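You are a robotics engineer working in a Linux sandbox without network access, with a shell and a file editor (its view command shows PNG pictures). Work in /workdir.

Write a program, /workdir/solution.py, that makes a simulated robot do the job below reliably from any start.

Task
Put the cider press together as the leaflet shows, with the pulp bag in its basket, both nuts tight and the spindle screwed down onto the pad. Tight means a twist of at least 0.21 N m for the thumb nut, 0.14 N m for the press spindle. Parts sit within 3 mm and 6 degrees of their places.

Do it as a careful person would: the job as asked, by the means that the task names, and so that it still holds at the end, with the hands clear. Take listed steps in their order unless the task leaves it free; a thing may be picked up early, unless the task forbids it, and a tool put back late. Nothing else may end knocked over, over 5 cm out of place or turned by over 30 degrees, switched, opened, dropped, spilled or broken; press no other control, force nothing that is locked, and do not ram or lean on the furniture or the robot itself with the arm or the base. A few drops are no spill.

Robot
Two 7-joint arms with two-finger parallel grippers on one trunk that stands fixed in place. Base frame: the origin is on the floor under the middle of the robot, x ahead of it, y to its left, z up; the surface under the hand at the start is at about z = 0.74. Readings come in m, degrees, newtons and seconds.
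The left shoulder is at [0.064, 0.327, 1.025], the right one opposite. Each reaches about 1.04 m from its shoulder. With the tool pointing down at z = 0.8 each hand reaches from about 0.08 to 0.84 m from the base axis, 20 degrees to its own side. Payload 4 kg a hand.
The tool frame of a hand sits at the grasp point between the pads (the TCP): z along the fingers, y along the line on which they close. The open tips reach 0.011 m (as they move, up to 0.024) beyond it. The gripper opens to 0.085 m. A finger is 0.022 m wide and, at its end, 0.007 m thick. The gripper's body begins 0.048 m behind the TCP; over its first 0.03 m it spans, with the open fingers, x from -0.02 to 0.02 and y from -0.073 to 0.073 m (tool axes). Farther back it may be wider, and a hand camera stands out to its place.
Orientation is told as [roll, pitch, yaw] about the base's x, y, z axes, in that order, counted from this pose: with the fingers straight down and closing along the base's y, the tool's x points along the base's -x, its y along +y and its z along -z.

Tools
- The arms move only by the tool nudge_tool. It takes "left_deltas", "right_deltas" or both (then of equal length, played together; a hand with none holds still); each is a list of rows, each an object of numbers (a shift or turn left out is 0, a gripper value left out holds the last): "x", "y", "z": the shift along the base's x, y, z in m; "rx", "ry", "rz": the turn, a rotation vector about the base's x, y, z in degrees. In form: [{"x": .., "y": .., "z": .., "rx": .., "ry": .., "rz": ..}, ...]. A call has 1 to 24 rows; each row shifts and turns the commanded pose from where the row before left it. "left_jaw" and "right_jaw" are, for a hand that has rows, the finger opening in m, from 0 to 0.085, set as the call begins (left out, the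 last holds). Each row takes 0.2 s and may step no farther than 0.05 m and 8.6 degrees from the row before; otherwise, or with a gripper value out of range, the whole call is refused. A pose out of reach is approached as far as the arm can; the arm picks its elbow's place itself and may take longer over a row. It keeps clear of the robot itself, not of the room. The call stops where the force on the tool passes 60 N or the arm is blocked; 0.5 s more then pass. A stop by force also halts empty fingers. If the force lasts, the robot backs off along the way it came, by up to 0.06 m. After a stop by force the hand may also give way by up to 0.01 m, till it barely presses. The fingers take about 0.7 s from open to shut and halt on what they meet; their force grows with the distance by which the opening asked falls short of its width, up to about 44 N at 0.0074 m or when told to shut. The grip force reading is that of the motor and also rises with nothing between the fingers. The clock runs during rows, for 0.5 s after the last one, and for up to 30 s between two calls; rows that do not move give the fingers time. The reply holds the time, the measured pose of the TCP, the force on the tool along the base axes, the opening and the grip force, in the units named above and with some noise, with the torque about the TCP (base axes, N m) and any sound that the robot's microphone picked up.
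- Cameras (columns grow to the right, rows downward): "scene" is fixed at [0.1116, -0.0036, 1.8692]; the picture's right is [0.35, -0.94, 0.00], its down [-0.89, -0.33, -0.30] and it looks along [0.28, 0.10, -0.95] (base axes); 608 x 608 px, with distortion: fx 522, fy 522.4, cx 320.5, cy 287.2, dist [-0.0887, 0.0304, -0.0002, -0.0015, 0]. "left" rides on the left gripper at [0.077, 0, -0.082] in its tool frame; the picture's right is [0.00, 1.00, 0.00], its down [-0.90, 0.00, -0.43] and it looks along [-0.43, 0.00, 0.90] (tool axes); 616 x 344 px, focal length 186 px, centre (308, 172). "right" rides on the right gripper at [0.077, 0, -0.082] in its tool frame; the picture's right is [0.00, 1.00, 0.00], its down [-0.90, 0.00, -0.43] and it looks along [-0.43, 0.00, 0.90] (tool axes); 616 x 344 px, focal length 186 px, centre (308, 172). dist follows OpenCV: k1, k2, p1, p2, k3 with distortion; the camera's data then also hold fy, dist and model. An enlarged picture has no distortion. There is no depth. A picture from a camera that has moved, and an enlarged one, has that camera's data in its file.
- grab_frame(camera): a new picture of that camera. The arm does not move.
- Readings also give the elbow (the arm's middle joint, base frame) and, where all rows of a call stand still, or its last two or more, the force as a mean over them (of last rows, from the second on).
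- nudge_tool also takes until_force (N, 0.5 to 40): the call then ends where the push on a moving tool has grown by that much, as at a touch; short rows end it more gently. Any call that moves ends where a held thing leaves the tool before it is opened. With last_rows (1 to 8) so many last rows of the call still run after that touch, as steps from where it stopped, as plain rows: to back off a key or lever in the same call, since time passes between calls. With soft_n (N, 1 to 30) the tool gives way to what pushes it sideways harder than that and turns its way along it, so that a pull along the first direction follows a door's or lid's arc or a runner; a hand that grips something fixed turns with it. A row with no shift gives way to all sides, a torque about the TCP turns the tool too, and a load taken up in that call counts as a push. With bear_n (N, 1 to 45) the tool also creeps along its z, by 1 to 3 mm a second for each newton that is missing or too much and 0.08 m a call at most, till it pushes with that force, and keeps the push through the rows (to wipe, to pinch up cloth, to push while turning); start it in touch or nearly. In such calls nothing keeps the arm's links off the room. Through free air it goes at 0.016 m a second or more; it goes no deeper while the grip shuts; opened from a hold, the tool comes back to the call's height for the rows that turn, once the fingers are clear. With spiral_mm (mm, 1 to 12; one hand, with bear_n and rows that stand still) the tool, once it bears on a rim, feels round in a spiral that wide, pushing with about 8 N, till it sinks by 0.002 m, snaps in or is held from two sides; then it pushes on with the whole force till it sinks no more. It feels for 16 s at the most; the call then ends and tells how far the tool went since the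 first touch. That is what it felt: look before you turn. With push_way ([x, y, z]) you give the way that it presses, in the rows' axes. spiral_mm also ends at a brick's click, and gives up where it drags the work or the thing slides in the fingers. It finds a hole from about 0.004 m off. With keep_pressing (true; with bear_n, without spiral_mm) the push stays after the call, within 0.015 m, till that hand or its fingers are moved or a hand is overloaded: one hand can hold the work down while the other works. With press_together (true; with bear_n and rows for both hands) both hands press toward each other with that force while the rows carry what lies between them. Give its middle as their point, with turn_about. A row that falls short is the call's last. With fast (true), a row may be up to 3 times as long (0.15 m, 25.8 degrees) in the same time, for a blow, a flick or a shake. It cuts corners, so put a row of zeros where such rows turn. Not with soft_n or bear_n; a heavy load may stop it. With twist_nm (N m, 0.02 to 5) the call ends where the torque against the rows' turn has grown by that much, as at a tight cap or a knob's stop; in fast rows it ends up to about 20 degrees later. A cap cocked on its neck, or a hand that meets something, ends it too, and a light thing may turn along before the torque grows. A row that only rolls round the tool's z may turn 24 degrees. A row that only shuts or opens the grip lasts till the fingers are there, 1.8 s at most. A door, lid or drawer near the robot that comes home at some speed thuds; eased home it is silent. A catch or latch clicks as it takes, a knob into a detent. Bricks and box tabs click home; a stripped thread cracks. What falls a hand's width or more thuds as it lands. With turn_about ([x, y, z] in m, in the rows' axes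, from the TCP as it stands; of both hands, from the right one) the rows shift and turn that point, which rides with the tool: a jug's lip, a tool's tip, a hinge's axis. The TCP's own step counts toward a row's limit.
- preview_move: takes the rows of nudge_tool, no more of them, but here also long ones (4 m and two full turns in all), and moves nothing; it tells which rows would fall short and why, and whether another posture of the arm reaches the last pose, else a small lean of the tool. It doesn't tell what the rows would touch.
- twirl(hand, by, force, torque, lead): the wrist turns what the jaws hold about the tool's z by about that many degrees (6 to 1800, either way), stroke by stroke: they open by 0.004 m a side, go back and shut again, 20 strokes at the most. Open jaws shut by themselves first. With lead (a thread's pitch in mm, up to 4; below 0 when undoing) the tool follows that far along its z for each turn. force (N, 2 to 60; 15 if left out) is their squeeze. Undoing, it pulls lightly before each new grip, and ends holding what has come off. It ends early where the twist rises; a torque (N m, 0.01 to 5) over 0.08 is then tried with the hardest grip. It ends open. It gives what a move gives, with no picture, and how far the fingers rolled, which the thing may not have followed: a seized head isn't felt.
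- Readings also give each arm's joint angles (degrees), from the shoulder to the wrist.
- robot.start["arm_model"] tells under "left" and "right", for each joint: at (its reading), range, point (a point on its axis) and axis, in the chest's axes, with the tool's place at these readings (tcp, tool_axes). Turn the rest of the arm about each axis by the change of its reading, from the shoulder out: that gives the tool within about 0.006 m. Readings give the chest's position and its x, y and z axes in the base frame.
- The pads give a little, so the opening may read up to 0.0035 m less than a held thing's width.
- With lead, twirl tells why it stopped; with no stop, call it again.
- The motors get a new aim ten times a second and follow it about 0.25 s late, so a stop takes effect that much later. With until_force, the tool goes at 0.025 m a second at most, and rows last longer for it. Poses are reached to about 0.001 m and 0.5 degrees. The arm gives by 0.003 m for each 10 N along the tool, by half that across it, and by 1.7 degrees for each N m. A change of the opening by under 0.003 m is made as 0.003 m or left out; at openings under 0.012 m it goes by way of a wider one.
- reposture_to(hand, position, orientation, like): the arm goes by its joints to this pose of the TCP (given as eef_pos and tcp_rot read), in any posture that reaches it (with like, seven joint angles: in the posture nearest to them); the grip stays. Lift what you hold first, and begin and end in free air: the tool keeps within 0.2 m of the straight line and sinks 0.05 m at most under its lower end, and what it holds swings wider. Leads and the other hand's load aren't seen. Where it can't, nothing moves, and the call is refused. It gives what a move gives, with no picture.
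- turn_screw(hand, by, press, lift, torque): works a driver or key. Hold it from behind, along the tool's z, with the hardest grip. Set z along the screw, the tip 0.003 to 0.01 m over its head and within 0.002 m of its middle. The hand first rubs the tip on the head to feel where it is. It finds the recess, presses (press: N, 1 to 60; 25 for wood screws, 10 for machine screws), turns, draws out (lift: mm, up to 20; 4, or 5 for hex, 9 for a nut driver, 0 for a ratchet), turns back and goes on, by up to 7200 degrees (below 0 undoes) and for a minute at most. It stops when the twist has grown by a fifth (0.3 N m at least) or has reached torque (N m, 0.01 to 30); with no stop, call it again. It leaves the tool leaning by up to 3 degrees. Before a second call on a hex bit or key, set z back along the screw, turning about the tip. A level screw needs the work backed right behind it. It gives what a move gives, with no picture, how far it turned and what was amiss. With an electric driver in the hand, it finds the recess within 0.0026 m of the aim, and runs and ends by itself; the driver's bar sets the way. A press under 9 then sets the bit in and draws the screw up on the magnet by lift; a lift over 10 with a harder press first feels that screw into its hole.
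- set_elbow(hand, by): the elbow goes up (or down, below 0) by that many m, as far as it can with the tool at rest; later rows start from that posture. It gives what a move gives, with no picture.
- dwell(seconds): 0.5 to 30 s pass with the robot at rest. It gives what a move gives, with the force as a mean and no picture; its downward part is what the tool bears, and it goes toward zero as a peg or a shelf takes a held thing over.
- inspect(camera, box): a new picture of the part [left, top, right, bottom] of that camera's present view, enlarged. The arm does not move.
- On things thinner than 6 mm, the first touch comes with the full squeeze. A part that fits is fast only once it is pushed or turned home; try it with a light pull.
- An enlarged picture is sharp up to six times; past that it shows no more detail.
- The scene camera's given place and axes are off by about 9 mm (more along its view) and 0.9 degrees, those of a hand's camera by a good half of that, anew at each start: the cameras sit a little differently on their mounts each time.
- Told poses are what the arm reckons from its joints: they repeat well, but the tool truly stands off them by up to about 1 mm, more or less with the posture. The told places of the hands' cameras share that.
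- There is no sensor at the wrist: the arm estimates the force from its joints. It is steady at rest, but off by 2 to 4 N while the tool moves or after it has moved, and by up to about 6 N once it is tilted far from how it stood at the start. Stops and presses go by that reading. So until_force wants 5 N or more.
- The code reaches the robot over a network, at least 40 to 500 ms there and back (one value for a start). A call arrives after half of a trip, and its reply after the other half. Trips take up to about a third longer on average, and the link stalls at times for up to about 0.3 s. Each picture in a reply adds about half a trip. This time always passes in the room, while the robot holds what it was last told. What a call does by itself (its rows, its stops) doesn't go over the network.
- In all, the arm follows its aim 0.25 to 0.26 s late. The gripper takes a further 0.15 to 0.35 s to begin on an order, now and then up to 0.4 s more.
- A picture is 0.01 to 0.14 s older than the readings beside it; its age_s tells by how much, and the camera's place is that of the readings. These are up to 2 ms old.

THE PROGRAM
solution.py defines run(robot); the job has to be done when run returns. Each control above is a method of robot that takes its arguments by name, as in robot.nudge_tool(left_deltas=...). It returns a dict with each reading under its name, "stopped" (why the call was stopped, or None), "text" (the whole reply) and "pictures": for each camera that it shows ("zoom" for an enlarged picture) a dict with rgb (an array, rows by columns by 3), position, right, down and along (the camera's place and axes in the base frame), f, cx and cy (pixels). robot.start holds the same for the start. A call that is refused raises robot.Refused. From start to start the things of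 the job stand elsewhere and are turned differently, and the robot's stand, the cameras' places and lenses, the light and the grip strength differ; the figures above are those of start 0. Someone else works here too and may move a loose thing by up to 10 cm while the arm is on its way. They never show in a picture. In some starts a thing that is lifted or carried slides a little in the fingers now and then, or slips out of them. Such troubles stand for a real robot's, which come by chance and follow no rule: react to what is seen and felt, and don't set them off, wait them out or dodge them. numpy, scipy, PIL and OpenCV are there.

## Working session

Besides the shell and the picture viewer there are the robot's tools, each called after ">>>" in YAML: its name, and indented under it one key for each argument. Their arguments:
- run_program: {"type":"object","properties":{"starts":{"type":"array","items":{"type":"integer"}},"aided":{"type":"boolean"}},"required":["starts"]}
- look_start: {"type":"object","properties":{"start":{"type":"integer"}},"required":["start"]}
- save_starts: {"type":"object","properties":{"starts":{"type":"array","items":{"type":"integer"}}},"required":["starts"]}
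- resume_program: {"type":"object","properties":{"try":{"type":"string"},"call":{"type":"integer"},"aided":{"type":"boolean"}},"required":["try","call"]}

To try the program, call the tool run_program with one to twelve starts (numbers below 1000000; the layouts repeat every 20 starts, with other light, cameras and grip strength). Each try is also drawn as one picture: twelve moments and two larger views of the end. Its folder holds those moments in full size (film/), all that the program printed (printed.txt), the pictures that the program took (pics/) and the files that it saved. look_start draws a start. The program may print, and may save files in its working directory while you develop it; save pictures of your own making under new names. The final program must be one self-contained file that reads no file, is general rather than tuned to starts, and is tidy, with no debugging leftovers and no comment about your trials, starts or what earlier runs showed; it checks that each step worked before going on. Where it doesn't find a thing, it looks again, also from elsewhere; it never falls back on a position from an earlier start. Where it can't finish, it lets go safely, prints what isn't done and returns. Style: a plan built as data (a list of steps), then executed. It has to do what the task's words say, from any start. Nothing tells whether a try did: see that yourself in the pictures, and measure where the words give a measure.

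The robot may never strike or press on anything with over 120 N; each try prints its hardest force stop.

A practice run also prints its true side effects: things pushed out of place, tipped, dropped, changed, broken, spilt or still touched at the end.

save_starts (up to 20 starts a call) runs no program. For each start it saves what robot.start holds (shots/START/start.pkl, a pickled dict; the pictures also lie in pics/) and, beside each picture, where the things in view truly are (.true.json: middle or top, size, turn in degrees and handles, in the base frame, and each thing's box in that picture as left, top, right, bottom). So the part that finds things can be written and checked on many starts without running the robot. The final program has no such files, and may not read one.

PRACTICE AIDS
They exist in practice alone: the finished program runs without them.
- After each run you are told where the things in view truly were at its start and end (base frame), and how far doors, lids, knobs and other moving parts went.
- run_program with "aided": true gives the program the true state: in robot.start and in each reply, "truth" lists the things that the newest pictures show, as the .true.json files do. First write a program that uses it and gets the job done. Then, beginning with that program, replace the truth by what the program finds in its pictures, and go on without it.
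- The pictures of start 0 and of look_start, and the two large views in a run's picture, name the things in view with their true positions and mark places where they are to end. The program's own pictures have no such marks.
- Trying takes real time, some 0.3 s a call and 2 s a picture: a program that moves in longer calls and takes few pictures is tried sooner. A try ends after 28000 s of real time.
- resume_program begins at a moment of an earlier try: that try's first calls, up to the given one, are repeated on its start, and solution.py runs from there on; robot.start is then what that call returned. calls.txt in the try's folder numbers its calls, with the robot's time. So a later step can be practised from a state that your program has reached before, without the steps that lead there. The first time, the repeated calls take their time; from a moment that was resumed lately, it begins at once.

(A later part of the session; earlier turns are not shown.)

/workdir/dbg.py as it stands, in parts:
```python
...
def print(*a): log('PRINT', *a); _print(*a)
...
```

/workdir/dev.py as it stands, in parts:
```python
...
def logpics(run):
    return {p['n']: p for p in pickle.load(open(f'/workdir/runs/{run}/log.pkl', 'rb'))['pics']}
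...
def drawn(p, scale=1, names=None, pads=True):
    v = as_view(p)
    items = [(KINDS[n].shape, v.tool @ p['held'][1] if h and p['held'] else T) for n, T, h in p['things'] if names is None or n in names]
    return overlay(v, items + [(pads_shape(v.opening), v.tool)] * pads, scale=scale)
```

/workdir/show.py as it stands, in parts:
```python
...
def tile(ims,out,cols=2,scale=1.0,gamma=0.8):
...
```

```bash
cd /workdir && cat src/g_plan.py src/z_main.py dbg.py build.py dev.py; cat L S; ls runs; nproc; free -g
```

```text
# ---------------------------------------------------------------- the plan

@dataclasses.dataclass
class Thread:
    pitch: float                        # mm
    length: float                       # how far above its seat the part begins to be screwed
    depth: float                        # how far the turning fingers reach down past the part's top
    torque: float


@dataclasses.dataclass(eq=False)
class Target:
    """A part's place in the press."""
    kind: Kind
    on: Kind
    seat: np.ndarray                    # the part's pose in the frame of what it goes on
    lead: float                         # how far above that the two first meet
    slack: float = 0.0035               # how far above its seat it may be let go
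    rigid: bool = True
    thread: Thread = None


@dataclasses.dataclass
class Step:
    text: str
    action: callable
    details: tuple = ()


def fitting(text, *target, **options):
    return [Step(text, Job.fit_part, (Target(*target, **options),))]


def screwing(name, *target, **options):
    details = (Target(*target, **options),)
    return [Step(f"start {name} on its thread", Job.fit_part, details), Step(f"tighten {name}", Job.tighten, details)]


INVENTORY = [(BASE, 1), (LEAFLET, 1), (RACK, 1), (BEAM, 1), (RING, 1), (HOOP, 1), (PLATE, 1), (BAG, 1), (APPLE, 5),
             (NUT, 2), (PAD, 1), (SPINDLE, 1)]
NUT_THREAD = Thread(1.25, 0.0075, 0.0105, 0.4)
SPINDLE_THREAD = Thread(4, 0.019, 0.0048, 0.3)
PLAN = [
    Step("find the parts", Job.survey),
    *fitting("set the pocket ring round the boss", RING, BASE, frame([0, 0, 0.036]), 0.006),
    *[step for k in range(8) for step in fitting(
        f"stand stave {k + 1} in its pocket", STAVE, RING, frame(yaw=22.5 + 45 * k) @ frame([0.054, 0, 0.004], yaw=90), 0.02)],
    *fitting("set the top hoop on the staves", HOOP, RING, frame([0, 0, 0.078]), 0.018, slack=0.009, rigid=False),
    *fitting("put the pulp bag in the basket", BAG, BASE, frame([0, 0, 0.042]), 0.09, rigid=False),
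    *fitting("lay the pressing plate on the bag", PLATE, BASE, frame([0, 0, 0.108]), 0.03, rigid=False),
    *fitting("set the pressure pad on the plate", PAD, PLATE, frame([0, 0, 0.024]), 0.007, rigid=False),
    *fitting("lay the cross beam over the studs", BEAM, BASE, frame([0, 0, 0.156]), 0.025),
    *screwing("the first thumb nut", NUT, BASE, frame([0.1183, 0, 0.172]), 0.003, slack=0.002, thread=NUT_THREAD),
    *screwing("the second thumb nut", NUT, BASE, frame([-0.1183, 0, 0.172]), 0.003, slack=0.002, thread=NUT_THREAD),
    *screwing("the spindle", SPINDLE, BEAM, frame([0, 0, -0.009]), 0.006, thread=SPINDLE_THREAD),
    Step("take the hands away", Job.clear_hands),
]

def run(robot):
    job = Job(robot)
    for done, step in enumerate(PLAN):
        try:
            job.perform(step)
        except (Setback, robot.Refused) as reason:
            print(f"Stopped: {reason}. Not done: " + "; ".join(step.text for step in PLAN[done:]))
            return
    print("The press is put together.")

# ---- development harness
import pickle, time as _time, traceback, base64, zlib
np.set_printoptions(suppress=True, linewidth=200, precision=4)
_print = print
def log(*a):
    with open('log.txt', 'a') as f: f.write(' '.join(str(x) for x in a).replace('array', '') + '\n')
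def print(*a): log('PRINT', *a); _print(*a)
PICS = []; STATE = {'n': 0, 'truth': None, 'job': None}
def short(v):
    if isinstance(v, list) and v and isinstance(v[0], dict):
        return f"{len(v)}r" + str([round(sum(r.get(k, 0) for r in v) * m, 1) for k, m in (('x', 1e3), ('y', 1e3), ('z', 1e3), ('rx', 1), ('ry', 1), ('rz', 1))]).replace(' ', '')
    return round(v, 4) if isinstance(v, float) else v
class Spy:
    def __init__(s, robot): s.r = robot; s.start = robot.start; s.Refused = robot.Refused; STATE['truth'] = robot.start.get('truth')
    def __getattr__(s, name):
        def call(**k):
            r = getattr(s.r, name)(**k); STATE['n'] += 1
            if r.get('truth'): STATE['truth'] = r['truth']
            h = k.get('hand') or k.get('camera') or ('left' if 'left_deltas' in k else 'right')
            t = f"  #{STATE['n']} {name[:6]} {h[0]} " + ' '.join(f"{a.replace(h + '_', '')}={short(v)}" for a, v in k.items() if a not in ('hand', 'camera', 'like', 'position', 'orientation'))
            if h + '_eef_pos' in r:
                arm = [a for a in STATE['job'].arms if a.side == h][0]
                R = Rotation.from_euler('xyz', r[h + '_tcp_rot'], degrees=True).as_matrix() @ TOOL_DOWN
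                t += f" t={r['time_s']} p={(1e3 * (r[h + '_eef_pos'] - arm.offset)).round(1)} e={(1e3 * (r[h + '_eef_pos'] - arm.offset - arm.aim[:3, 3])).round(1)}{rotvec(R @ arm.aim[:3, :3].T).round(1)} F={np.round(r[h + '_ft_force']).astype(int)} Tz={r[h + '_wrist_torque'][2]} w={r[h + '_gripper_width'] * 1e3:.1f} q={np.round(r[h + '_joint angles']).astype(int)}"
                extra = (r['text'].split('chest axes')[-1] + '\n').split('\n', 1)[-1]
                extra = ' | '.join(l for l in extra.split('\n') if l.strip() and not l.startswith('truth') and l != r['stopped'])[:400]
                if r['stopped'] or extra: t += f" STOP={(r['stopped'] or '').replace('the force on the tool changed by as much as was asked', 'felt').split('; the commanded')[0][:140]} {extra}"
            log(' '.join(t.split()).replace('[ ', '['))
            return r
        return call
def d6(a, b):
    D = inverse(a) @ b
    return np.r_[1e3 * D[:3, 3], rotvec(D[:3, :3])].round(1)
def true_of(thing):
    T = [t for t in STATE['truth'] or [] if t['name'] == thing.kind.name and 'centre' in t]
    if not T: return ''
    c = apply(thing.pose, thing.kind.shape.corners().mean(0) * ([1, 1, 1] if thing.kind is BASE else UP)); t = min(T, key=lambda t: np.linalg.norm(t['centre'] - c))
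    return f"true-est {(1e3 * (t['centre'] - c)).round(1)} yaw {wrap(t['yaw'] - yaw_of(thing.pose), thing.kind.period or 1):.1f} tilt {t.get('tilt')} c {t['centre']}"
def after(cls, name, fn):
    old = getattr(cls, name)
    def new(s, *a, **k):
        t0 = _time.process_time(); pre = fn.pre(s, *a, **k) if hasattr(fn, 'pre') else None
        r = old(s, *a, **k); fn(s, r, pre, _time.process_time() - t0, *a, **k); return r
    setattr(cls, name, new)
def _pic(s, v, pre, dt, *a, **k):
    PICS.append(dict(n=STATE['n'], hand=s.side, jpg=cv2.imencode('.png', v.rgb)[1], f=v.f, centre=v.centre, told=v.told, mount=s.mount.copy(), w=s.opening, held=s.held and (s.held.kind.name, s.hold),
                     things=[(t.kind.name, t.pose.copy(), t.held) for t in s.scene.things], truth=STATE['truth']))
after(Arm, 'picture', _pic)
after(Job, 'calibrate', lambda s, r, pre, dt, arm, v: log('CAL', arm.side, d6(np.eye(4), arm.mount), np.round(rotvec(arm.mount[:3, :3]), 2), f'{dt:.1f}s'))
after(Job, 'survey', lambda s, r, pre, dt: [log('FOUND', t.kind.name, t.pose[:3, 3].round(3), round(yaw_of(t.pose)), round(lean_of(t.pose)), true_of(t)) for t in s.scene.things if t.kind is not STAVE])
def _loc(s, r, pre, dt, t, v): log('LOCATE', t.kind.name, d6(pre, t.pose), true_of(t), f'{dt:.1f}s')
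_loc.pre = lambda s, t, v: t.pose
after(Job, 'locate', _loc)
def _hold(s, r, pre, dt, arm, v): log('HOLD', d6(np.eye(4), frame([0, 0, -0.018]) @ arm.hold @ inverse(pre) @ frame([0, 0, 0.018])), true_of(Thing(arm.held.kind, v.tool @ arm.hold)), 'PRIOR', true_of(Thing(arm.held.kind, v.tool @ pre)).split(' tilt')[0])
_hold.pre = lambda s, arm, v: arm.hold
after(Job, 'check_hold', _hold)
after(Job, 'choose', lambda s, g, pre, dt, t, p: log('CHOOSE', t.kind.name, g.arm.side, g.grip.point, 'yaw', round(yaw_of(g.tool)), 'lean', round(lean_of(g.tool)), 'final' if g.place is p else ('stage', g.place.pose()[:3, 3]), f'{dt:.1f}s'))
after(Job, 'lower', lambda s, r, pre, dt, arm, p, tool, *a: log('LOWER', r, (1e3 * (arm.pose[:3, 3] - tool[:3, 3])).round(1)))
after(Job, 'confirm', lambda s, r, pre, dt, arm, t, p: log('CONFIRM', t.kind.name, d6(s.last[0], s.last[1]), round(s.last[2], 2), true_of(t)))
after(Job, 'catch_thread', lambda s, r, pre, dt, arm, p: log('THREAD', r, (1e3 * (arm.held.pose[:3, 3] - p.pose()[:3, 3])).round(1)))
after(Job, 'touch_top', lambda s, r, pre, dt, arm, t: log('TOUCH', round(1e3 * (t.pose[2, 3] - (t.on.pose @ t.target.seat)[2, 3]), 1)))
after(Job, 'seek', lambda s, r, pre, dt, t: log('SEEK', t.kind.name, t.pose[:3, 3].round(3), round(yaw_of(t.pose)), round(lean_of(t.pose)), true_of(t)))
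_refine = refine
def refine(kind, pose, views, *a, **k):
    p, sh = _refine(kind, pose, views, *a, **k)
    if STATE.get('verbose') and kind is not RACK: log('   refine', kind.name, d6(pose, p), round(sh, 2))
    return p, sh
KINDS = {k.name: k for k in list(globals().values()) if isinstance(k, Kind)}
TARGETS = [s.details[0] if s.details else None for s in PLAN]
def snapshot(job, k):
    T = job.scene.things
    return dict(k=k, n=STATE['n'], fence=job.scene.fence, outline=job.outline, start=STATE['start'],
                things=[(t.kind.name, t.pose, T.index(t.on) if t.on else None, TARGETS.index(t.target) if t.target else None, job.arms.index(t.arm) if t.arm else None) for t in T],
                arms=[dict(mount=a.mount.copy(), offset=a.offset, aim=a.aim) for a in job.arms])
RESUME = None; SNAPS = {}; LAST = 99; SKIP = False
_init = Job.__init__
def _new_init(job, spy):
    snap = STATE['snap'] = RESUME and pickle.loads(zlib.decompress(base64.b64decode(RESUME)))
    now = spy.start
    if snap: spy.start = snap['start']
    STATE['start'] = {k: v for k, v in spy.start.items() if k not in ('pictures', 'truth', 'text')}
    STATE['start']['pictures'] = {h: {**spy.start['pictures'][h], 'rgb': np.zeros((9, 9, 3), np.uint8)} for h in ('left', 'right')}
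    _init(job, spy); STATE['job'] = job
    if snap:
        STATE['n'] = snap['n']; job.scene.fence = snap['fence']; job.outline = snap['outline']
        job.scene.things = [Thing(KINDS[t[0]], t[1]) for t in snap['things']]
        for t, d in zip(job.scene.things, snap['things']):
            t.on = None if d[2] is None else job.scene.things[d[2]]
            if len(d) == 4: t.target = TARGETS[1] if d[3] else None
            else: t.target = None if d[3] is None else TARGETS[d[3]]; t.arm = None if d[4] is None else job.arms[d[4]]
        if len(snap['things'][0]) == 4: snap['k'] += 1
        for a, d in zip(job.arms, snap['arms']):
            a.mount[:] = d['mount']; a.offset = d['offset']; a.aim = d['aim']
        r = now if 'left_eef_pos' in now else spy.dwell(seconds=0.5)
        for a in job.arms:
            a.note(r)
            if snap.get('sync'): a.aim = a.pose
Job.__init__ = _new_init
_perform = Job.perform
def _new_perform(job, step):
    k = [s is step for s in PLAN].index(True)
    if STATE['snap'] and k < STATE['snap']['k'] or k > LAST: return
    if k: SNAPS[k] = snapshot(job, k); STATE['verbose'] = True
    if k == LAST: return extra(job)
    if SKIP and step.action is Job.tighten: return
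    log('STEP', k, step.text, 'after call', STATE['n'], 'cpu', round(_time.process_time()))
    _perform(job, step)
Job.perform = _new_perform
_run = run
def run(robot):
    try: _run(Spy(robot))
    except Exception:
        log(traceback.format_exc()); _print(traceback.format_exc()[-600:])
    pickle.dump(dict(pics=PICS, snaps=SNAPS), open('log.pkl', 'wb'))
def extra(job): pass
#!/usr/bin/env python3
"""build.py [final] | [last=K] [resume=runs/xxx:K] [extra=file]"""
import sys,glob,pickle,zlib,base64
a=dict(x.split('=') if '=' in x else (x,1) for x in sys.argv[1:])
s='\n'.join(open(f).read() for f in sorted(glob.glob('/workdir/src/[a-z]_*.py')))
if 'final' not in a:
    s+=open('/workdir/dbg.py').read()
    if 'last' in a: s+=f"\nLAST={a['last']}\n"
    if 'skip' in a: s+='\nSKIP=True\n'
    if 'resume' in a:
        d,k=a['resume'].split(':'); sn=pickle.load(open(d+'/log.pkl','rb'))['snaps'][int(k)]
        if 'call' in a: sn['n']=int(a['call']); sn['sync']=True
        s+=f"\nRESUME={base64.b64encode(zlib.compress(pickle.dumps(sn)))!r}\n"; print('resume at call',sn['n'])
    if 'extra' in a: s+=open(a['extra']).read()
open('/workdir/solution.py','w').write(s); compile(s,'solution.py','exec')
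import glob,pickle,sys
for f in sorted(glob.glob('/workdir/src/[a-y]_*.py')): exec(compile(open(f).read(),f,'exec'))
from show import tile
np.set_printoptions(precision=4,suppress=True,linewidth=160)
def overlay(v,items,blockers=(),scale=1):
    a=v.rgb.astype(float); im=(255*np.clip(a/np.percentile(a,99.7),0,1)**0.8).astype(np.uint8)
    if scale!=1: im=cv2.resize(im,None,fx=scale,fy=scale,interpolation=cv2.INTER_CUBIC)
    for k,(s,T) in enumerate(items):
        o=v.outline(s,T,list(blockers)+[x for j,x in enumerate(items) if j!=k],400)[0]
        for p in v.project(apply(T,o))[0]: 
            x,y=np.rint((p+0.5)*scale-0.5).astype(int); im[y,x]=(255,0,255); im[min(y+1,im.shape[0]-1),x]=(255,0,255)
    return im
def crop(v,im,s,T,pad=15):
    p=v.project(apply(T,s.corners()))[0]; a=np.clip(p.min(0)-pad,0,v.size-2).astype(int); b=np.clip(p.max(0)+pad,a+2,v.size).astype(int)
    return im[a[1]:b[1],a[0]:b[0]]
KINDS = {k.name: k for k in list(globals().values()) if isinstance(k, Kind)}
def logpics(run):
    return {p['n']: p for p in pickle.load(open(f'/workdir/runs/{run}/log.pkl', 'rb'))['pics']}
def as_view(p, mount=None):
    t = p['told']
    pic = dict(rgb=cv2.imdecode(p['jpg'], 1), f=p['f'], cx=p['centre'][0] + .5, cy=p['centre'][1] + .5, right=t[:3, 0], down=t[:3, 1], along=t[:3, 2], position=t[:3, 3])
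    return View(pic, p['mount'].copy() if mount is None else mount, p['w'], [(KINDS[p['held'][0]].shape, p['held'][1])] if p['held'] else [])
def drawn(p, scale=1, names=None, pads=True):
    v = as_view(p)
    items = [(KINDS[n].shape, v.tool @ p['held'][1] if h and p['held'] else T) for n, T, h in p['things'] if names is None or n in names]
    return overlay(v, items + [(pads_shape(v.opening), v.tool)] * pads, scale=scale)
#!/bin/bash
# L run : short log (no plain moves)
sed 's/ q=\[[^]]* \([-0-9]*\)\]/ q7=\1/' runs/$1/log.txt | grep -v inspec | grep -E -v '^#[0-9]+ nudge_ . deltas=[^ ]* (jaw=[0-9.]* )?(until_force=8 )?t=[^S]*$' | cut -c1-${2:-300}
#!/bin/bash
# S run step [width]: short log of one step
awk -v k=$2 '/^STEP/{on=($2==k)} on' runs/$1/log.txt | sed 's/ q=\[[^]]* \([-0-9]*\)\]/ q7=\1/; s/ t=[0-9.]*//; s/nudge_ //; s/deltas=//; s/stopped in row [0-9]* ([a-z]* hand): //; s/until_force/uf/; s/-0\.0\b/0/g; s/0\.0\b/0/g' | grep -v inspec | grep -E -v '^#[0-9]+ . [^ ]* (jaw=[0-9.]* )?(uf=8 )?p=[^S]*$' | sed 's/  */ /g' | cut -c1-${3:-190}
002_start0
003_start0
004_start0
005_start0
006_start0
007_start0
008_start1
008_start10
008_start2
008_start3
008_start4
008_start5
008_start6
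008_start7
008_start8
008_start9
009_start2
009_start5
009_start7
009_start8
010_start4
011_start4
012_start4
013_start4
014_start4
015_start4
016_start4
017_start4
018_start4
019_start4
020_start4
021_start4
022_start4
023_start0
023_start1
023_start2
023_start3
023_start5
023_start6
023_start7
023_start8
2
               total        used        free      shared  buff/cache   available
Mem:               3           0           3           0           0           3
Swap:              0           0           0
```

```bash
cd /workdir && cat tmp/v3.py tmp/n2.py show.py; cat > tmp/a1.py <<'E'
from dev import *
for r in ['023_start0','023_start1','023_start2','023_start3','023_start5','023_start6','023_start7','023_start8']:
    P=logpics(r)
    print(r,[(n,p['hand'][0]) for n,p in P.items() if p['held'] and p['held'][0]=='thumb nut'])
E
./py tmp/a1.py
```

```text
from dev import *
import sys
Q=logpics(sys.argv[1]); ns=list(Q); print(ns)
a=sys.argv[2:]
sel=[int(x) for x in a] if a and int(a[0])>0 else ns[int(a[0]) if a else -6:][:6]
tile([drawn(Q[n]) for n in sel],'tmp/o.png',2,1,1)
from dev import *
V=[]
for run in ('022_start4','023_start8','023_start7','023_start1','023_start2','023_start5'):
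    Q=logpics(run); c=[]
    for n,p in Q.items():
        if p['held'] and p['held'][0]=='thumb nut' and p['f']>600 and len(c)<2: v=as_view(p); c.append((v,v.tool@p['held'][1]))
    V+=c[:1]
def shape(R=14.3,low=4.5,bore=4,top=14): return Shape(lathe([(bore,low),(R,low),(R,top),(bore,top),(bore,low)],24))
def score(**k):
    s=shape(**k); r=[]
    for v,T in V:
        v.hand=v.hand[:1]
        P,sh=fit(s,T,[v],(0.5,0.5,2,0.3,0.3,0),v.tool); r.append((sh,1e3*(P[2,3]-T[2,3])))
    return np.mean(r,0).round(3), np.array(r)[:,1].round(1)
for low in (0,3,4,4.5,5,5.5,6,7): print('low',low,score(low=low))
for R in (13.6,13.8,14,14.2,14.4,14.6): print('R',R,score(R=R))
for b in (3.6,3.8,4,4.2,4.4): print('b',b,score(bore=b))
import pickle,sys,numpy as np
from PIL import Image
def tile(ims,out,cols=2,scale=1.0,gamma=0.8):
    o=[]
    for a in ims:
        a=np.asarray(a).astype(float); a=255*np.clip(a/np.percentile(a,99.7),0,1)**gamma
        i=Image.fromarray(a.astype(np.uint8))
        if scale!=1: i=i.resize((int(i.width*scale),int(i.height*scale)),Image.LANCZOS)
        o.append(i)
    w=max(i.width for i in o);h=max(i.height for i in o)
    M=Image.new('RGB',(w*cols,h*((len(o)+cols-1)//cols)))
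    for k,i in enumerate(o): M.paste(i,((k%cols)*w,(k//cols)*h))
    M.save(out)
023_start0 [(499, 'l'), (500, 'l'), (502, 'l'), (503, 'l'), (515, 'l'), (516, 'l'), (518, 'l'), (519, 'l'), (534, 'l'), (535, 'l'), (537, 'l'), (538, 'l'), (553, 'l'), (554, 'l'), (556, 'l'), (557, 'l'), (571, 'l'), (572, 'l'), (574, 'l'), (575, 'l'), (588, 'l'), (589, 'l'), (591, 'l'), (592, 'l'), (608, 'l'), (609, 'l'), (611, 'l'), (612, 'l'), (625, 'l'), (626, 'l'), (628, 'l'), (629, 'l'), (642, 'l'), (643, 'l'), (645, 'l'), (646, 'l'), (661, 'l'), (662, 'l'), (664, 'l'), (665, 'l'), (679, 'l'), (680, 'l'), (682, 'l'), (683, 'l'), (697, 'l'), (698, 'l'), (700, 'l'), (701, 'l')]
023_start1 [(435, 'l'), (436, 'l'), (438, 'l'), (439, 'l'), (446, 'l'), (447, 'l'), (449, 'l'), (450, 'l'), (474, 'r'), (475, 'r'), (477, 'r'), (478, 'r')]
023_start2 [(384, 'r'), (385, 'r'), (387, 'r'), (388, 'r'), (396, 'r'), (397, 'r'), (399, 'r'), (400, 'r'), (407, 'r'), (408, 'r'), (410, 'r'), (411, 'r'), (423, 'r'), (424, 'r'), (426, 'r'), (427, 'r'), (436, 'r'), (437, 'r'), (439, 'r'), (440, 'r'), (449, 'r'), (450, 'r'), (452, 'r'), (453, 'r'), (465, 'r'), (466, 'r'), (468, 'r'), (469, 'r'), (476, 'r'), (477, 'r'), (479, 'r'), (480, 'r'), (491, 'r'), (492, 'r'), (494, 'r'), (495, 'r'), (507, 'r'), (508, 'r'), (510, 'r'), (511, 'r'), (518, 'r'), (519, 'r'), (521, 'r'), (522, 'r'), (532, 'r'), (533, 'r'), (535, 'r'), (536, 'r')]
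023_start3 [(408, 'r'), (409, 'r'), (411, 'r'), (412, 'r'), (427, 'r'), (428, 'r'), (430, 'r'), (431, 'r'), (445, 'r'), (446, 'r'), (448, 'r'), (449, 'r')]
023_start5 [(381, 'r'), (382, 'r'), (384, 'r'), (385, 'r'), (436, 'r'), (437, 'r'), (439, 'r'), (440, 'r'), (472, 'r'), (473, 'r'), (475, 'r'), (476, 'r')]
023_start6 [(375, 'r'), (376, 'r'), (378, 'r'), (379, 'r'), (386, 'r'), (387, 'r'), (389, 'r'), (390, 'r'), (412, 'r'), (413, 'r'), (415, 'r'), (416, 'r'), (431, 'r'), (432, 'r'), (434, 'r'), (435, 'r'), (450, 'r'), (451, 'r'), (453, 'r'), (454, 'r'), (469, 'r'), (470, 'r'), (472, 'r'), (473, 'r'), (487, 'r'), (488, 'r'), (490, 'r'), (491, 'r'), (506, 'r'), (507, 'r'), (509, 'r'), (510, 'r'), (526, 'r'), (527, 'r'), (529, 'r'), (530, 'r'), (544, 'r'), (545, 'r'), (547, 'r'), (548, 'r'), (562, 'r'), (563, 'r'), (565, 'r'), (566, 'r'), (581, 'r'), (582, 'r'), (584, 'r'), (585, 'r'), (599, 'r'), (600, 'r'), (602, 'r'), (603, 'r'), (617, 'r'), (618, 'r'), (620, 'r'), (621, 'r')]
023_start7 [(380, 'r'), (381, 'r'), (383, 'r'), (384, 'r'), (421, 'r'), (422, 'r'), (424, 'r'), (425, 'r')]
023_start8 [(399, 'l'), (400, 'l'), (402, 'l'), (403, 'l'), (410, 'l'), (411, 'l'), (413, 'l'), (414, 'l'), (440, 'r'), (441, 'r'), (443, 'r'), (444, 'r'), (453, 'r'), (454, 'r'), (456, 'r'), (457, 'r')]
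```

```bash
cd /workdir && ./S 023_start5 15 | head -40; ./S 023_start5 17 | head -60; ./S 023_start5 19 | head -60
```

```text
STEP 15 start the first thumb nut on its thread after call 353 cpu 40
CHOOSE thumb nut right (0, 0, 14) yaw -165 lean 0 final 0.1s
 refine thumb nut [ 1.1 -0.2 0. 0. 0. 0. ] 0.66
 refine thumb nut [ 1.1 -0.2 0. 0. 0. 0. ] 0.66
LOCATE thumb nut [ 1.1 -0.2 0. 0. 0. 0. ] true-est [-2. -0.2 0. ] yaw 0 tilt 0 c [0.632, -0.391, 0.747] 0.1s
#362 r 3r[0,0,30,0,0,0] p=[634.4 -390.6 797.4] e=[0.2 0.8 0.8][-0. 0. -0.3] F=[-1 0 -2] Tz=-0.12 w=0 q7=18 STOP=the held thing left the tool
PRINT start the first thumb nut on its thread: the thumb nut slipped out of the fingers
 refine thumb nut [-0.8 0.2 0. 0. 0. 0. ] 0.7
SEEK thumb nut [ 0.634 -0.39 0.74 ] 0 0 true-est [-1.6 -1.6 0. ] yaw 0 tilt 0 c [0.632, -0.392, 0.747]
CHOOSE thumb nut right (0, 0, 14) yaw -165 lean 0 final 0.1s
 refine thumb nut [ 0.7 -0.5 0. 0. 0. 0. ] 0.64
 refine thumb nut [ 0.7 -0.5 0. 0. 0. 0. ] 0.64
LOCATE thumb nut [ 0.7 -0.5 0. 0. 0. 0. ] true-est [-2.3 -1.1 0. ] yaw 0 tilt 0 c [0.632, -0.392, 0.747] 0.1s
HOLD [-0.1 -0.1 -2.1 0.2 -0.9 0.1] true-est [ 0.4 -1.1 -2.2] yaw -0.1 tilt 1 c [0.311, -0.003, 0.945] PRIOR true-est [ 0.6 -1.2 -0.1] yaw -0.3
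 refine press base [ 1.7 2.7 -0. 0. 0. -0.9] 0.64
#390 r 6r[0,0,-14.0,0,0,0] uf=10 p=[309. -2.5 946.3] e=[1.3 -0.3 9. ][0.2 0.1 0. ] F=[0 0 -1] Tz=0.08 w=26.9 q7=109 STOP=felt
LOWER True [ 0.5 -0.3 1.9]
#391 r 12r[-0.3,-0.5,0,0,0,-90] bear_n=5 p=[309.3 -1.5 946. ] e=[0.6 1.5 -0.3][0.2 0. 0.1] F=[2 0 4] Tz=0.08 w=26.9 q7=33
#392 r 12r[-0.5,0.3,0,0,0,-90] bear_n=5 p=[310.3 -2.1 945.7] e=[2.1 0.5 -0.3][0.4 -0.1 0.3] F=[3 0 4] Tz=0.15 w=26.9 q7=-48
#393 r 12r[0.3,0.5,0,0,0,-90] bear_n=5 p=[310.1 -2.8 945.4] e=[1.6 -0.6 -0.3][0.2 -0.5 -0.1] F=[1 -2 5] Tz=0.02 w=26.9 q7=-130
#395 r 9r[0,0,8.0,0,0,0] uf=7 p=[310. -2.8 945.4] e=[1.5 -0.6 -10. ][0.2 -0.6 -0.3] F=[2 0 -2] Tz=-0.02 w=26.9 q7=-130 STOP=felt
THREAD True [1.6 0.1 1. ]
STEP 17 start the second thumb nut on its thread after call 397 cpu 41
CHOOSE thumb nut right (0, 0, 14) yaw 180 lean 8 ('stage', ([ 0.46, -0.41, 0.74])) 1.1s
 refine thumb nut [-0.4 -0.2 0. 0. 0. 0. ] 0.59
 refine thumb nut [-0.4 -0.2 0. 0. 0. 0. ] 0.59
LOCATE thumb nut [-0.4 -0.2 0. 0. 0. 0. ] true-est [ 33. 445. 179.] yaw 0 tilt 0 c [0.309, -0.004, 0.926] 0.1s
#407 r 5r[197.1,28.1,-11.5,0.2,0.1,-0.3] p=[357.9 -437.3 793.4] e=[-117.5 -16.2 5.2][0. 0.2 -0. ] F=[0 1 -1] Tz=0.15 w=0 q7=-2 STOP=the held thing left the tool
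PRINT start the second thumb nut on its thread: the thumb nut slipped out of the fingers
 refine thumb nut [-1.2 -0.1 0. 0. 0. 0. ] 0.71
SEEK thumb nut [ 0.28 -0.449 0.74 ] 0 0 true-est [ 29.1 445.4 179. ] yaw 0 tilt 0 c [0.309, -0.004, 0.926]
CHOOSE thumb nut right (0, 0, 14) yaw 180 lean 8 ('stage', ([ 0.46, -0.41, 0.74])) 1.0s
 refine thumb nut [-0.1 -0.3 0. 0. 0. 0. ] 0.58
 refine thumb nut [-0.1 -0.3 0. 0. 0. 0. ] 0.58
LOCATE thumb nut [-0.1 -0.3 0. 0. 0. 0. ] true-est [ 29.1 445.7 179. ] yaw 0 tilt 0 c [0.309, -0.004, 0.926] 0.1s
PRINT start the second thumb nut on its thread: the thumb nut slipped out of the fingers
#421 l 1r[0,0,0,0,0,0] p=[420.1 450.1 1079.8] e=[0.1 -0.3 0. ][-0.1 -0. 0. ] F=[1 0 1] Tz=-0.1 w=38.4 q7=104 STOP=the held thing left the tool
 refine thumb nut [-2. -1.7 0. 0. 0. 0. ] 0.64
SEEK thumb nut [ 0.278 -0.448 0.74 ] 0 0 true-est [ 31.5 443.7 179. ] yaw 0 tilt 0 c [0.309, -0.004, 0.926]
CHOOSE thumb nut right (0, 0, 14) yaw 180 lean 8 ('stage', ([ 0.46, -0.41, 0.74])) 1.0s
 refine thumb nut [1. 0.1 0. 0. 0. 0. ] 0.58
 refine thumb nut [1. 0.1 0. 0. 0. 0. ] 0.58
LOCATE thumb nut [1. 0.1 0. 0. 0. 0. ] true-est [ 30.5 443.6 179. ] yaw 0 tilt 0 c [0.309, -0.004, 0.926] 0.1s
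HOLD [ 1.2 -0.2 -2.5 -0. 0.4 0.4] true-est [-152.5 406.9 162.7] yaw 0.3 tilt 0 c [0.309, -0.004, 0.926] PRIOR true-est [-151. 407. 165.1] yaw -0.1
#444 r 5r[0,0,-11.0,0,0,0] uf=10 p=[460.3 -410.4 767.5] e=[-0.1 -1. 7.3][0.1 -0.2 -0.1] F=[0 0 0] Tz=0.16 w=28.3 q7=-24 STOP=felt
LOWER True [-0.2 -0.2 2.4]
CHOOSE thumb nut right (0, 0, 14) yaw -165 lean 0 final 0.0s
 refine thumb nut [-0.2 0.2 0. 0. 0. 0. ] 0.61
 refine thumb nut [ 1.2 -0.2 0. 0. 0. 0. ] 0.62
LOCATE thumb nut [-1.8 -0.2 -2.4 0.1 0.4 -0.1] true-est [-149.2 406.4 179. ] yaw 0 tilt 0 c [0.309, -0.004, 0.926] 0.0s
#455 r 23r[73.8,405.4,173.1,-0.2,0,161.3] p=[500.8 -178.3 916.5] e=[-31.1 -172.7 -54. ][-0.1 -0.2 -68.6] F=[0 -1 -2] Tz=-0.07 w=0 q7=48 STOP=the held thing left the tool heard: thud
PRINT start the second thumb nut on its thread: the thumb nut slipped out of the fingers
 refine thumb nut [-1.2 -0.6 0. 0. 0. 0. ] 0.74
SEEK thumb nut [ 0.494 -0.206 0.74 ] 0 0 true-est [-184.6 202. 179. ] yaw 0 tilt 0 c [0.309, -0.004, 0.926]
CHOOSE thumb nut right (0, 0, 14) yaw -135 lean 0 final 0.0s
 refine thumb nut [-0. -0.5 0. 0. 0. 0. ] 0.64
 refine thumb nut [-0. -0.5 0. 0. 0. 0. ] 0.64
LOCATE thumb nut [-0. -0.5 0. 0. 0. 0. ] true-est [-184.6 202.5 179. ] yaw 0 tilt 0 c [0.309, -0.004, 0.926] 0.0s
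HOLD [ 0.1 0. -1.1 0. -1.1 -0.1] true-est [-235.4 13.9 -19.2] yaw 0.1 tilt 0 c [0.309, -0.004, 0.926] PRIOR true-est [-235.5 13.9 -18. ] yaw 0.2
 refine press base [-0.6 -3.5 0. 0. 0. 0.5] 0.62
#481 r 6r[0,0,-14.0,0,0,0] uf=10 p=[545.2 -12.8 947.2] e=[-0.5 -0.6 6.4][0.3 -0.3 0.2] F=[0 1 0] Tz=0.02 w=27.1 q7=111 STOP=felt
LOWER True [-0.4 0.2 1.1]
#482 r 12r[-0.6,-0.4,0,0,0,-90] bear_n=5 p=[545.6 -12.5 946.8] e=[1. 0.7 -0.4][0.5 0.1 0.1] F=[0 2 5] Tz=0.08 w=26.9 q7=28
#483 r 12r[-0.4,0.6,0,0,0,-90] bear_n=5 p=[546. -12.6 946.3] e=[1.7 0. -0.5][0.5 -0.5 0.1] F=[0 0 5] Tz=0.08 w=26.9 q7=-53
#484 r 12r[0.6,0.4,0,0,0,-90] bear_n=5 p=[545.7 -12.9 946. ] e=[0.9 -0.7 -0.3][-0.2 -0.6 0.1] F=[-1 -4 6] Tz=-0.11 w=26.9 q7=-132
#486 r 9r[0,0,8.0,0,0,0] uf=7 p=[545.7 -12.9 946. ] e=[0.9 -0.7 -10. ][-0.2 -0.5 0.2] F=[1 -3 -1] Tz=-0.11 w=26.9 q7=-132 STOP=felt
THREAD True [ 0.5 0.3 -0.1]
STEP 19 start the spindle on its thread after call 488 cpu 47
CHOOSE spindle left (28, 0, 75) yaw -7 lean 0 ('stage', ([0.3253, 0.1839, 0.7462])) 0.3s
#490 repost r p=[419.7 -450.5 1079.6] e=[-0.3 -0.5 -0.4][-0. -0. 0.] F=[0 0 -1] Tz=0 w=43.9 q7=104
 refine spindle [-0.7 -0.7 0. 0.4 1.9 4.4] 0.65
 refine spindle [-7.1 0.2 -0.9 0.1 4.6 2.5] 0.64
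 refine spindle [ 0.6 8.5 0. 0. 0. -1.9] 0.29
 refine spindle [-3.2 4.1 -0. 0. 0. -0.2] 0.27
LOCATE spindle [-1. -1.3 -0.1 0.5 2.1 3.3] 0.5s
HOLD [ 0.1 -0.2 -1.5 0.6 -1.3 0.6] PRIOR 
#511 l 5r[0,0,-11.0,0,0,0] uf=10 p=[304.5 107. 764.7] e=[1.2 0.5 3.7][0.3 -0.1 -0.1] F=[2 -2 0] Tz=0 w=8.9 q7=-151 STOP=felt
LOWER True [ 0.3 0.4 -2. ]
CHOOSE spindle left (0, 0, 32) yaw -127 lean 45 ('stage', ([0.5205, 0.3343, 0.75 ])) 0.1s
 refine spindle [ 0.6 0.9 -1.6 0.6 -2.5 2.7] 0.59
 refine spindle [ 2.3 0.5 -0.2 0.3 -2.4 1. ] 0.59
 refine spindle [-3.6 -7.5 0. 0. 0. 2.2] 0.39
 refine spindle [-2.3 -1.3 0. 0. 0. -3.9] 0.31
 refine spindle [ 1.8 -11. 0. 0. 0. 2.7] 0.32
LOCATE spindle [ 0.6 1. -1.5 0.6 -2.5 2.2] 0.6s
HOLD [-0.2 -0.2 -1.7 0.3 -2.5 -0.1] PRIOR 
#537 l 12r[0,0,-28.0,0,0,0] uf=10 p=[530.7 323.8 796.7] e=[0.8 -0.1 0.7][-0.1 0.3 -0.1] F=[1 -3 2] Tz=-0.15 w=11.5 q7=13
LOWER True [ 0.9 -0.4 -4. ]
CHOOSE spindle left (0, 0, 85) yaw -119 lean 0 final 0.1s
 refine spindle [-0.7 -0.3 -0. -0. 0. -2.7] 0.5
LOCATE spindle [ 0.2 -0. -0. -0. 0. -2.7] 0.7s
HOLD [-0.6 -0. 0.3 -0.5 1.7 -0.2] PRIOR 
 refine press base [-0.4 2.1 0. 0. 0. 0.7] 0.7
 refine cross beam [ 0.8 0. 0. 0. 0. -0.2] 0.79
#559 l 7r[0,0,-17.0,0,0,0] uf=10 p=[428.1 -6.8 1003.7] e=[0. -0.2 10.3][0.2 -0.2 -0.2] F=[2 0 2] Tz=-0.2 w=24.5 q7=-139 STOP=felt
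LOWER False [-0.1 -0.2 5.3]
HOLD [-0.2 -0.1 0.4 -0.1 0.4 -0.1] PRIOR 
 refine press base [ 0. -0.1 0. 0. 0. 0. ] 0.72
 refine cross beam [ 0.1 -0.1 0. 0. 0. -0. ] 0.82
#571 l 7r[0,0,-17.0,0,0,0] uf=10 p=[427.9 -7.1 1004. ] e=[-0.4 -0.8 11.2][-0. -0. 0.1] F=[1 -1 0] Tz=-0.03 w=24.5 q7=-139 STOP=felt
#572 l 2r[0,0,0,0,0,0] bear_n=10 spiral_mm=3 push_way=[0, 0, -1] p=[425.6 -5.4 1002.7] e=[-2.3 1.7 -1.3][-0.4 -0.3 0.6] F=[3 -2 5] Tz=0.02 w=24.5 q7=-138
LOWER False [-2.7 0.9 3.9]
HOLD [-1.4 -0.1 0.5 -0.6 2.3 0. ] PRIOR 
 refine press base [ 0.1 -0.1 0. 0. 0. 0. ] 0.73
 refine cross beam [-0.8 -0.6 0. 0. 0. 0.1] 0.81
#584 l 7r[0,0,-17.0,0,0,0] uf=10 p=[427.1 -4.9 1002.8] e=[0. 0.6 9.9][-0. -0.2 -0. ] F=[2 -2 1] Tz=-0.13 w=24.5 q7=-135 STOP=felt
#585 l 2r[0,0,0,0,0,0] bear_n=10 spiral_mm=3 push_way=[0, 0, -1] p=[424.6 -5. 1002.2] e=[-2.5 -0.1 -0.6][-0.5 -0.6 0.9] F=[6 -2 6] Tz=-0.17 w=24.5 q7=-136
LOWER True [-3.1 -0.4 3. ]
#586 l 12r[4.2,-4.7,0,0,0,-90] bear_n=5 p=[426.6 -9.9 1002.4] e=[-2.2 -0.2 0.2][0.4 -0.7 -1. ] F=[2 -2 4] Tz=0.03 w=24.5 q7=-55
#587 l 12r[-4.7,-4.2,0,0,0,-90] bear_n=5 p=[422.4 -13.3 1002.2] e=[-1.7 0.6 -0.2][-0.5 -0.8 -1.3] F=[2 -1 3] Tz=-0.06 w=24.5 q7=22
#588 l 12r[-4.2,4.7,0,0,0,-90] bear_n=5 p=[417.9 -8.1 1001.4] e=[-2. 1.1 -0.8][-0.7 0.2 -1.5] F=[3 -1 3] Tz=-0.03 w=24.5 q7=101
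#590 l 9r[0,0,8.0,0,0,0] uf=7 p=[417.8 -8.2 1010.1] e=[-2.1 1. -1.3][-0.6 0.3 -1.4] F=[1 -2 -1] Tz=-0.09 w=24.5 q7=101
THREAD False [-4.5 0.7 11. ]
PRINT start the spindle on its thread: the spindle does not go into its place
HOLD [-0. -0. -0.5 -0.7 -1.2 0.2] PRIOR 
 refine press base [ 0.1 -0. 0. 0. 0. 0. ] 0.7
 refine cross beam [-0.8 -0.1 0. 0. 0. -0. ] 0.82
#604 l 7r[0,0,-17.0,0,0,0] uf=10 p=[426.9 -5.3 1002.3] e=[-0.2 -0.6 8.3][-0.1 0.3 0.3] F=[2 -2 2] Tz=0.01 w=24.5 q7=-134 STOP=felt
LOWER False [-0.1 -0.2 3.6]
HOLD [ 0.3 0. -0.3 0.5 0.4 0. ] PRIOR 
 refine press base [ 0.1 0. -0. 0. 0. -0. ] 0.72
 refine cross beam [0. 0.1 0. 0. 0. 0. ] 0.81
#614 l 7r[0,0,-17.0,0,0,0] uf=10 p=[427.3 -5.2 1002.1] e=[0.6 0. 9.7][0.2 -0.3 0.2] F=[1 0 1] Tz=0.02 w=24.5 q7=-134 STOP=felt
#615 l 2r[0,0,0,0,0,0] bear_n=10 spiral_mm=3 push_way=[0, 0, -1] p=[425.3 -3.6 1001.1] e=[-2. 1.6 -1. ][-0.8 -0.3 -0.2] F=[3 -2 7] Tz=-0.11 w=24.5 q7=-133
LOWER True [-1.4 1.6 2.7]
#616 l 12r[3.4,-4.2,0,0,0,-90] bear_n=5 p=[428.1 -8.1 1001.4] e=[-0.6 -0.3 0.3][0.2 -0.6 -0.3] F=[2 -2 4] Tz=-0.06 w=24.5 q7=-52
#617 l 12r[-4.2,-3.4,0,0,0,-90] bear_n=5 p=[423.1 -10.7 1001.6] e=[-1.4 0.5 0.2][-0.6 -0.2 -0.6] F=[0 -3 4] Tz=-0.04 w=24.5 q7=25
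```

```bash
cd /workdir && ./py tmp/v3.py 023_start5 542 551 552 554 555 566 | tail -1 | cut -c1-50
```

```text
[5, 7, 9, 11, 13, 15, 17, 19, 21, 25, 27, 29, 31, 
```

View /workdir/tmp/o.png

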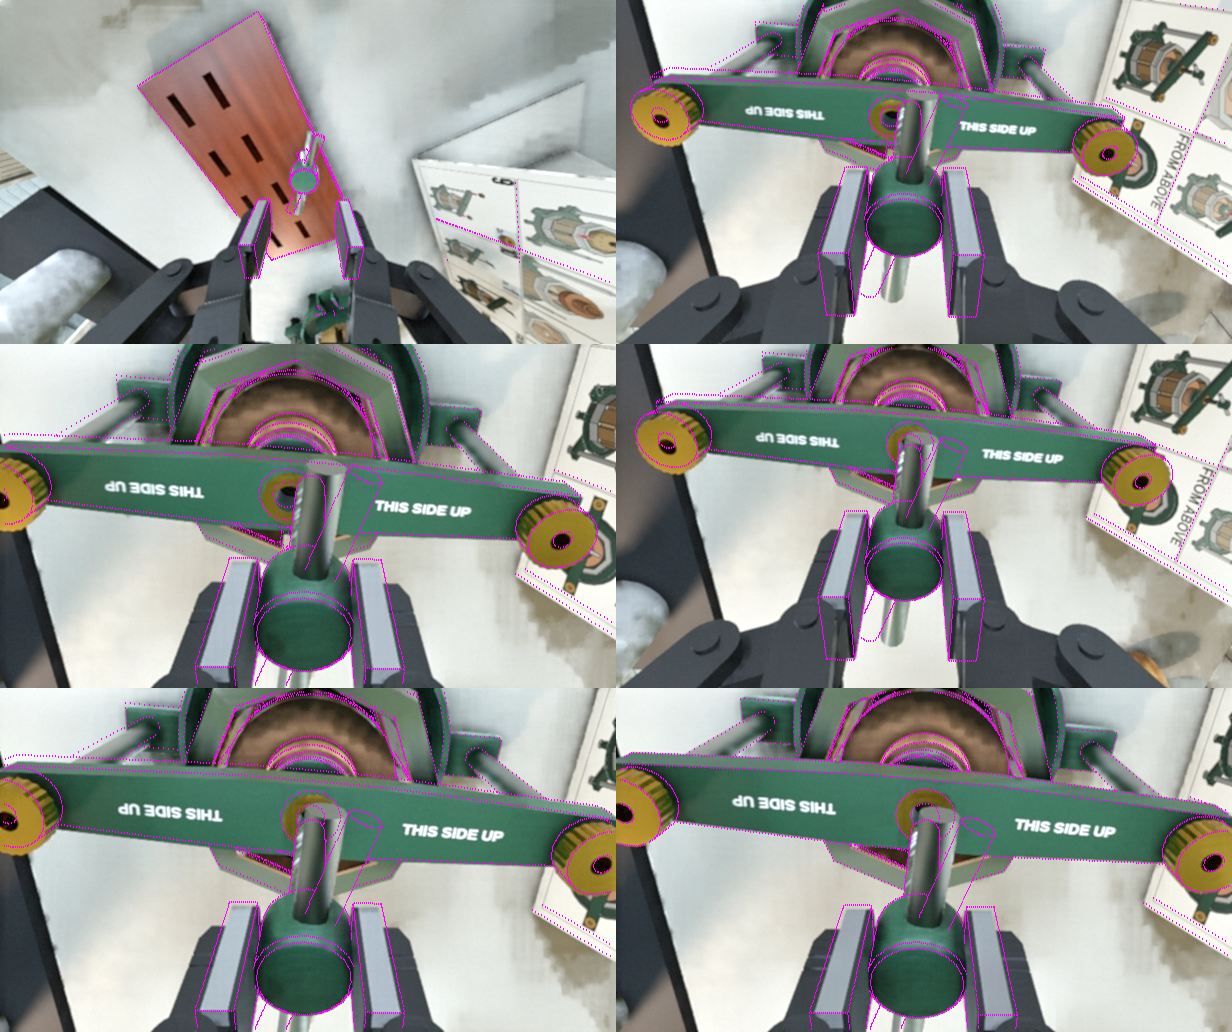

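```bash
cd /workdir && cat > tmp/a1.py <<'E'
from dev import *
ims=[]
for r in ['023_start1','023_start8','022_start4','023_start7']:
    P=logpics(r)
    ns=[n for n,p in P.items() if p['held'] and p['held'][0]=='spindle' and abs(p['held'][1][2,2])>0.95]
    print(r,ns)
    if ns:
        prev=max(n for n in P if n<ns[0])
        ims+=[drawn(P[prev]),drawn(P[ns[0]])]
tile(ims[:6],'tmp/o.png',2,1,1)
E
./py tmp/a1.py
```

```text
023_start1 [502, 503, 505, 506]
023_start8 [534, 535, 537, 538]
022_start4 [514, 515, 517, 518]
023_start7 []
```

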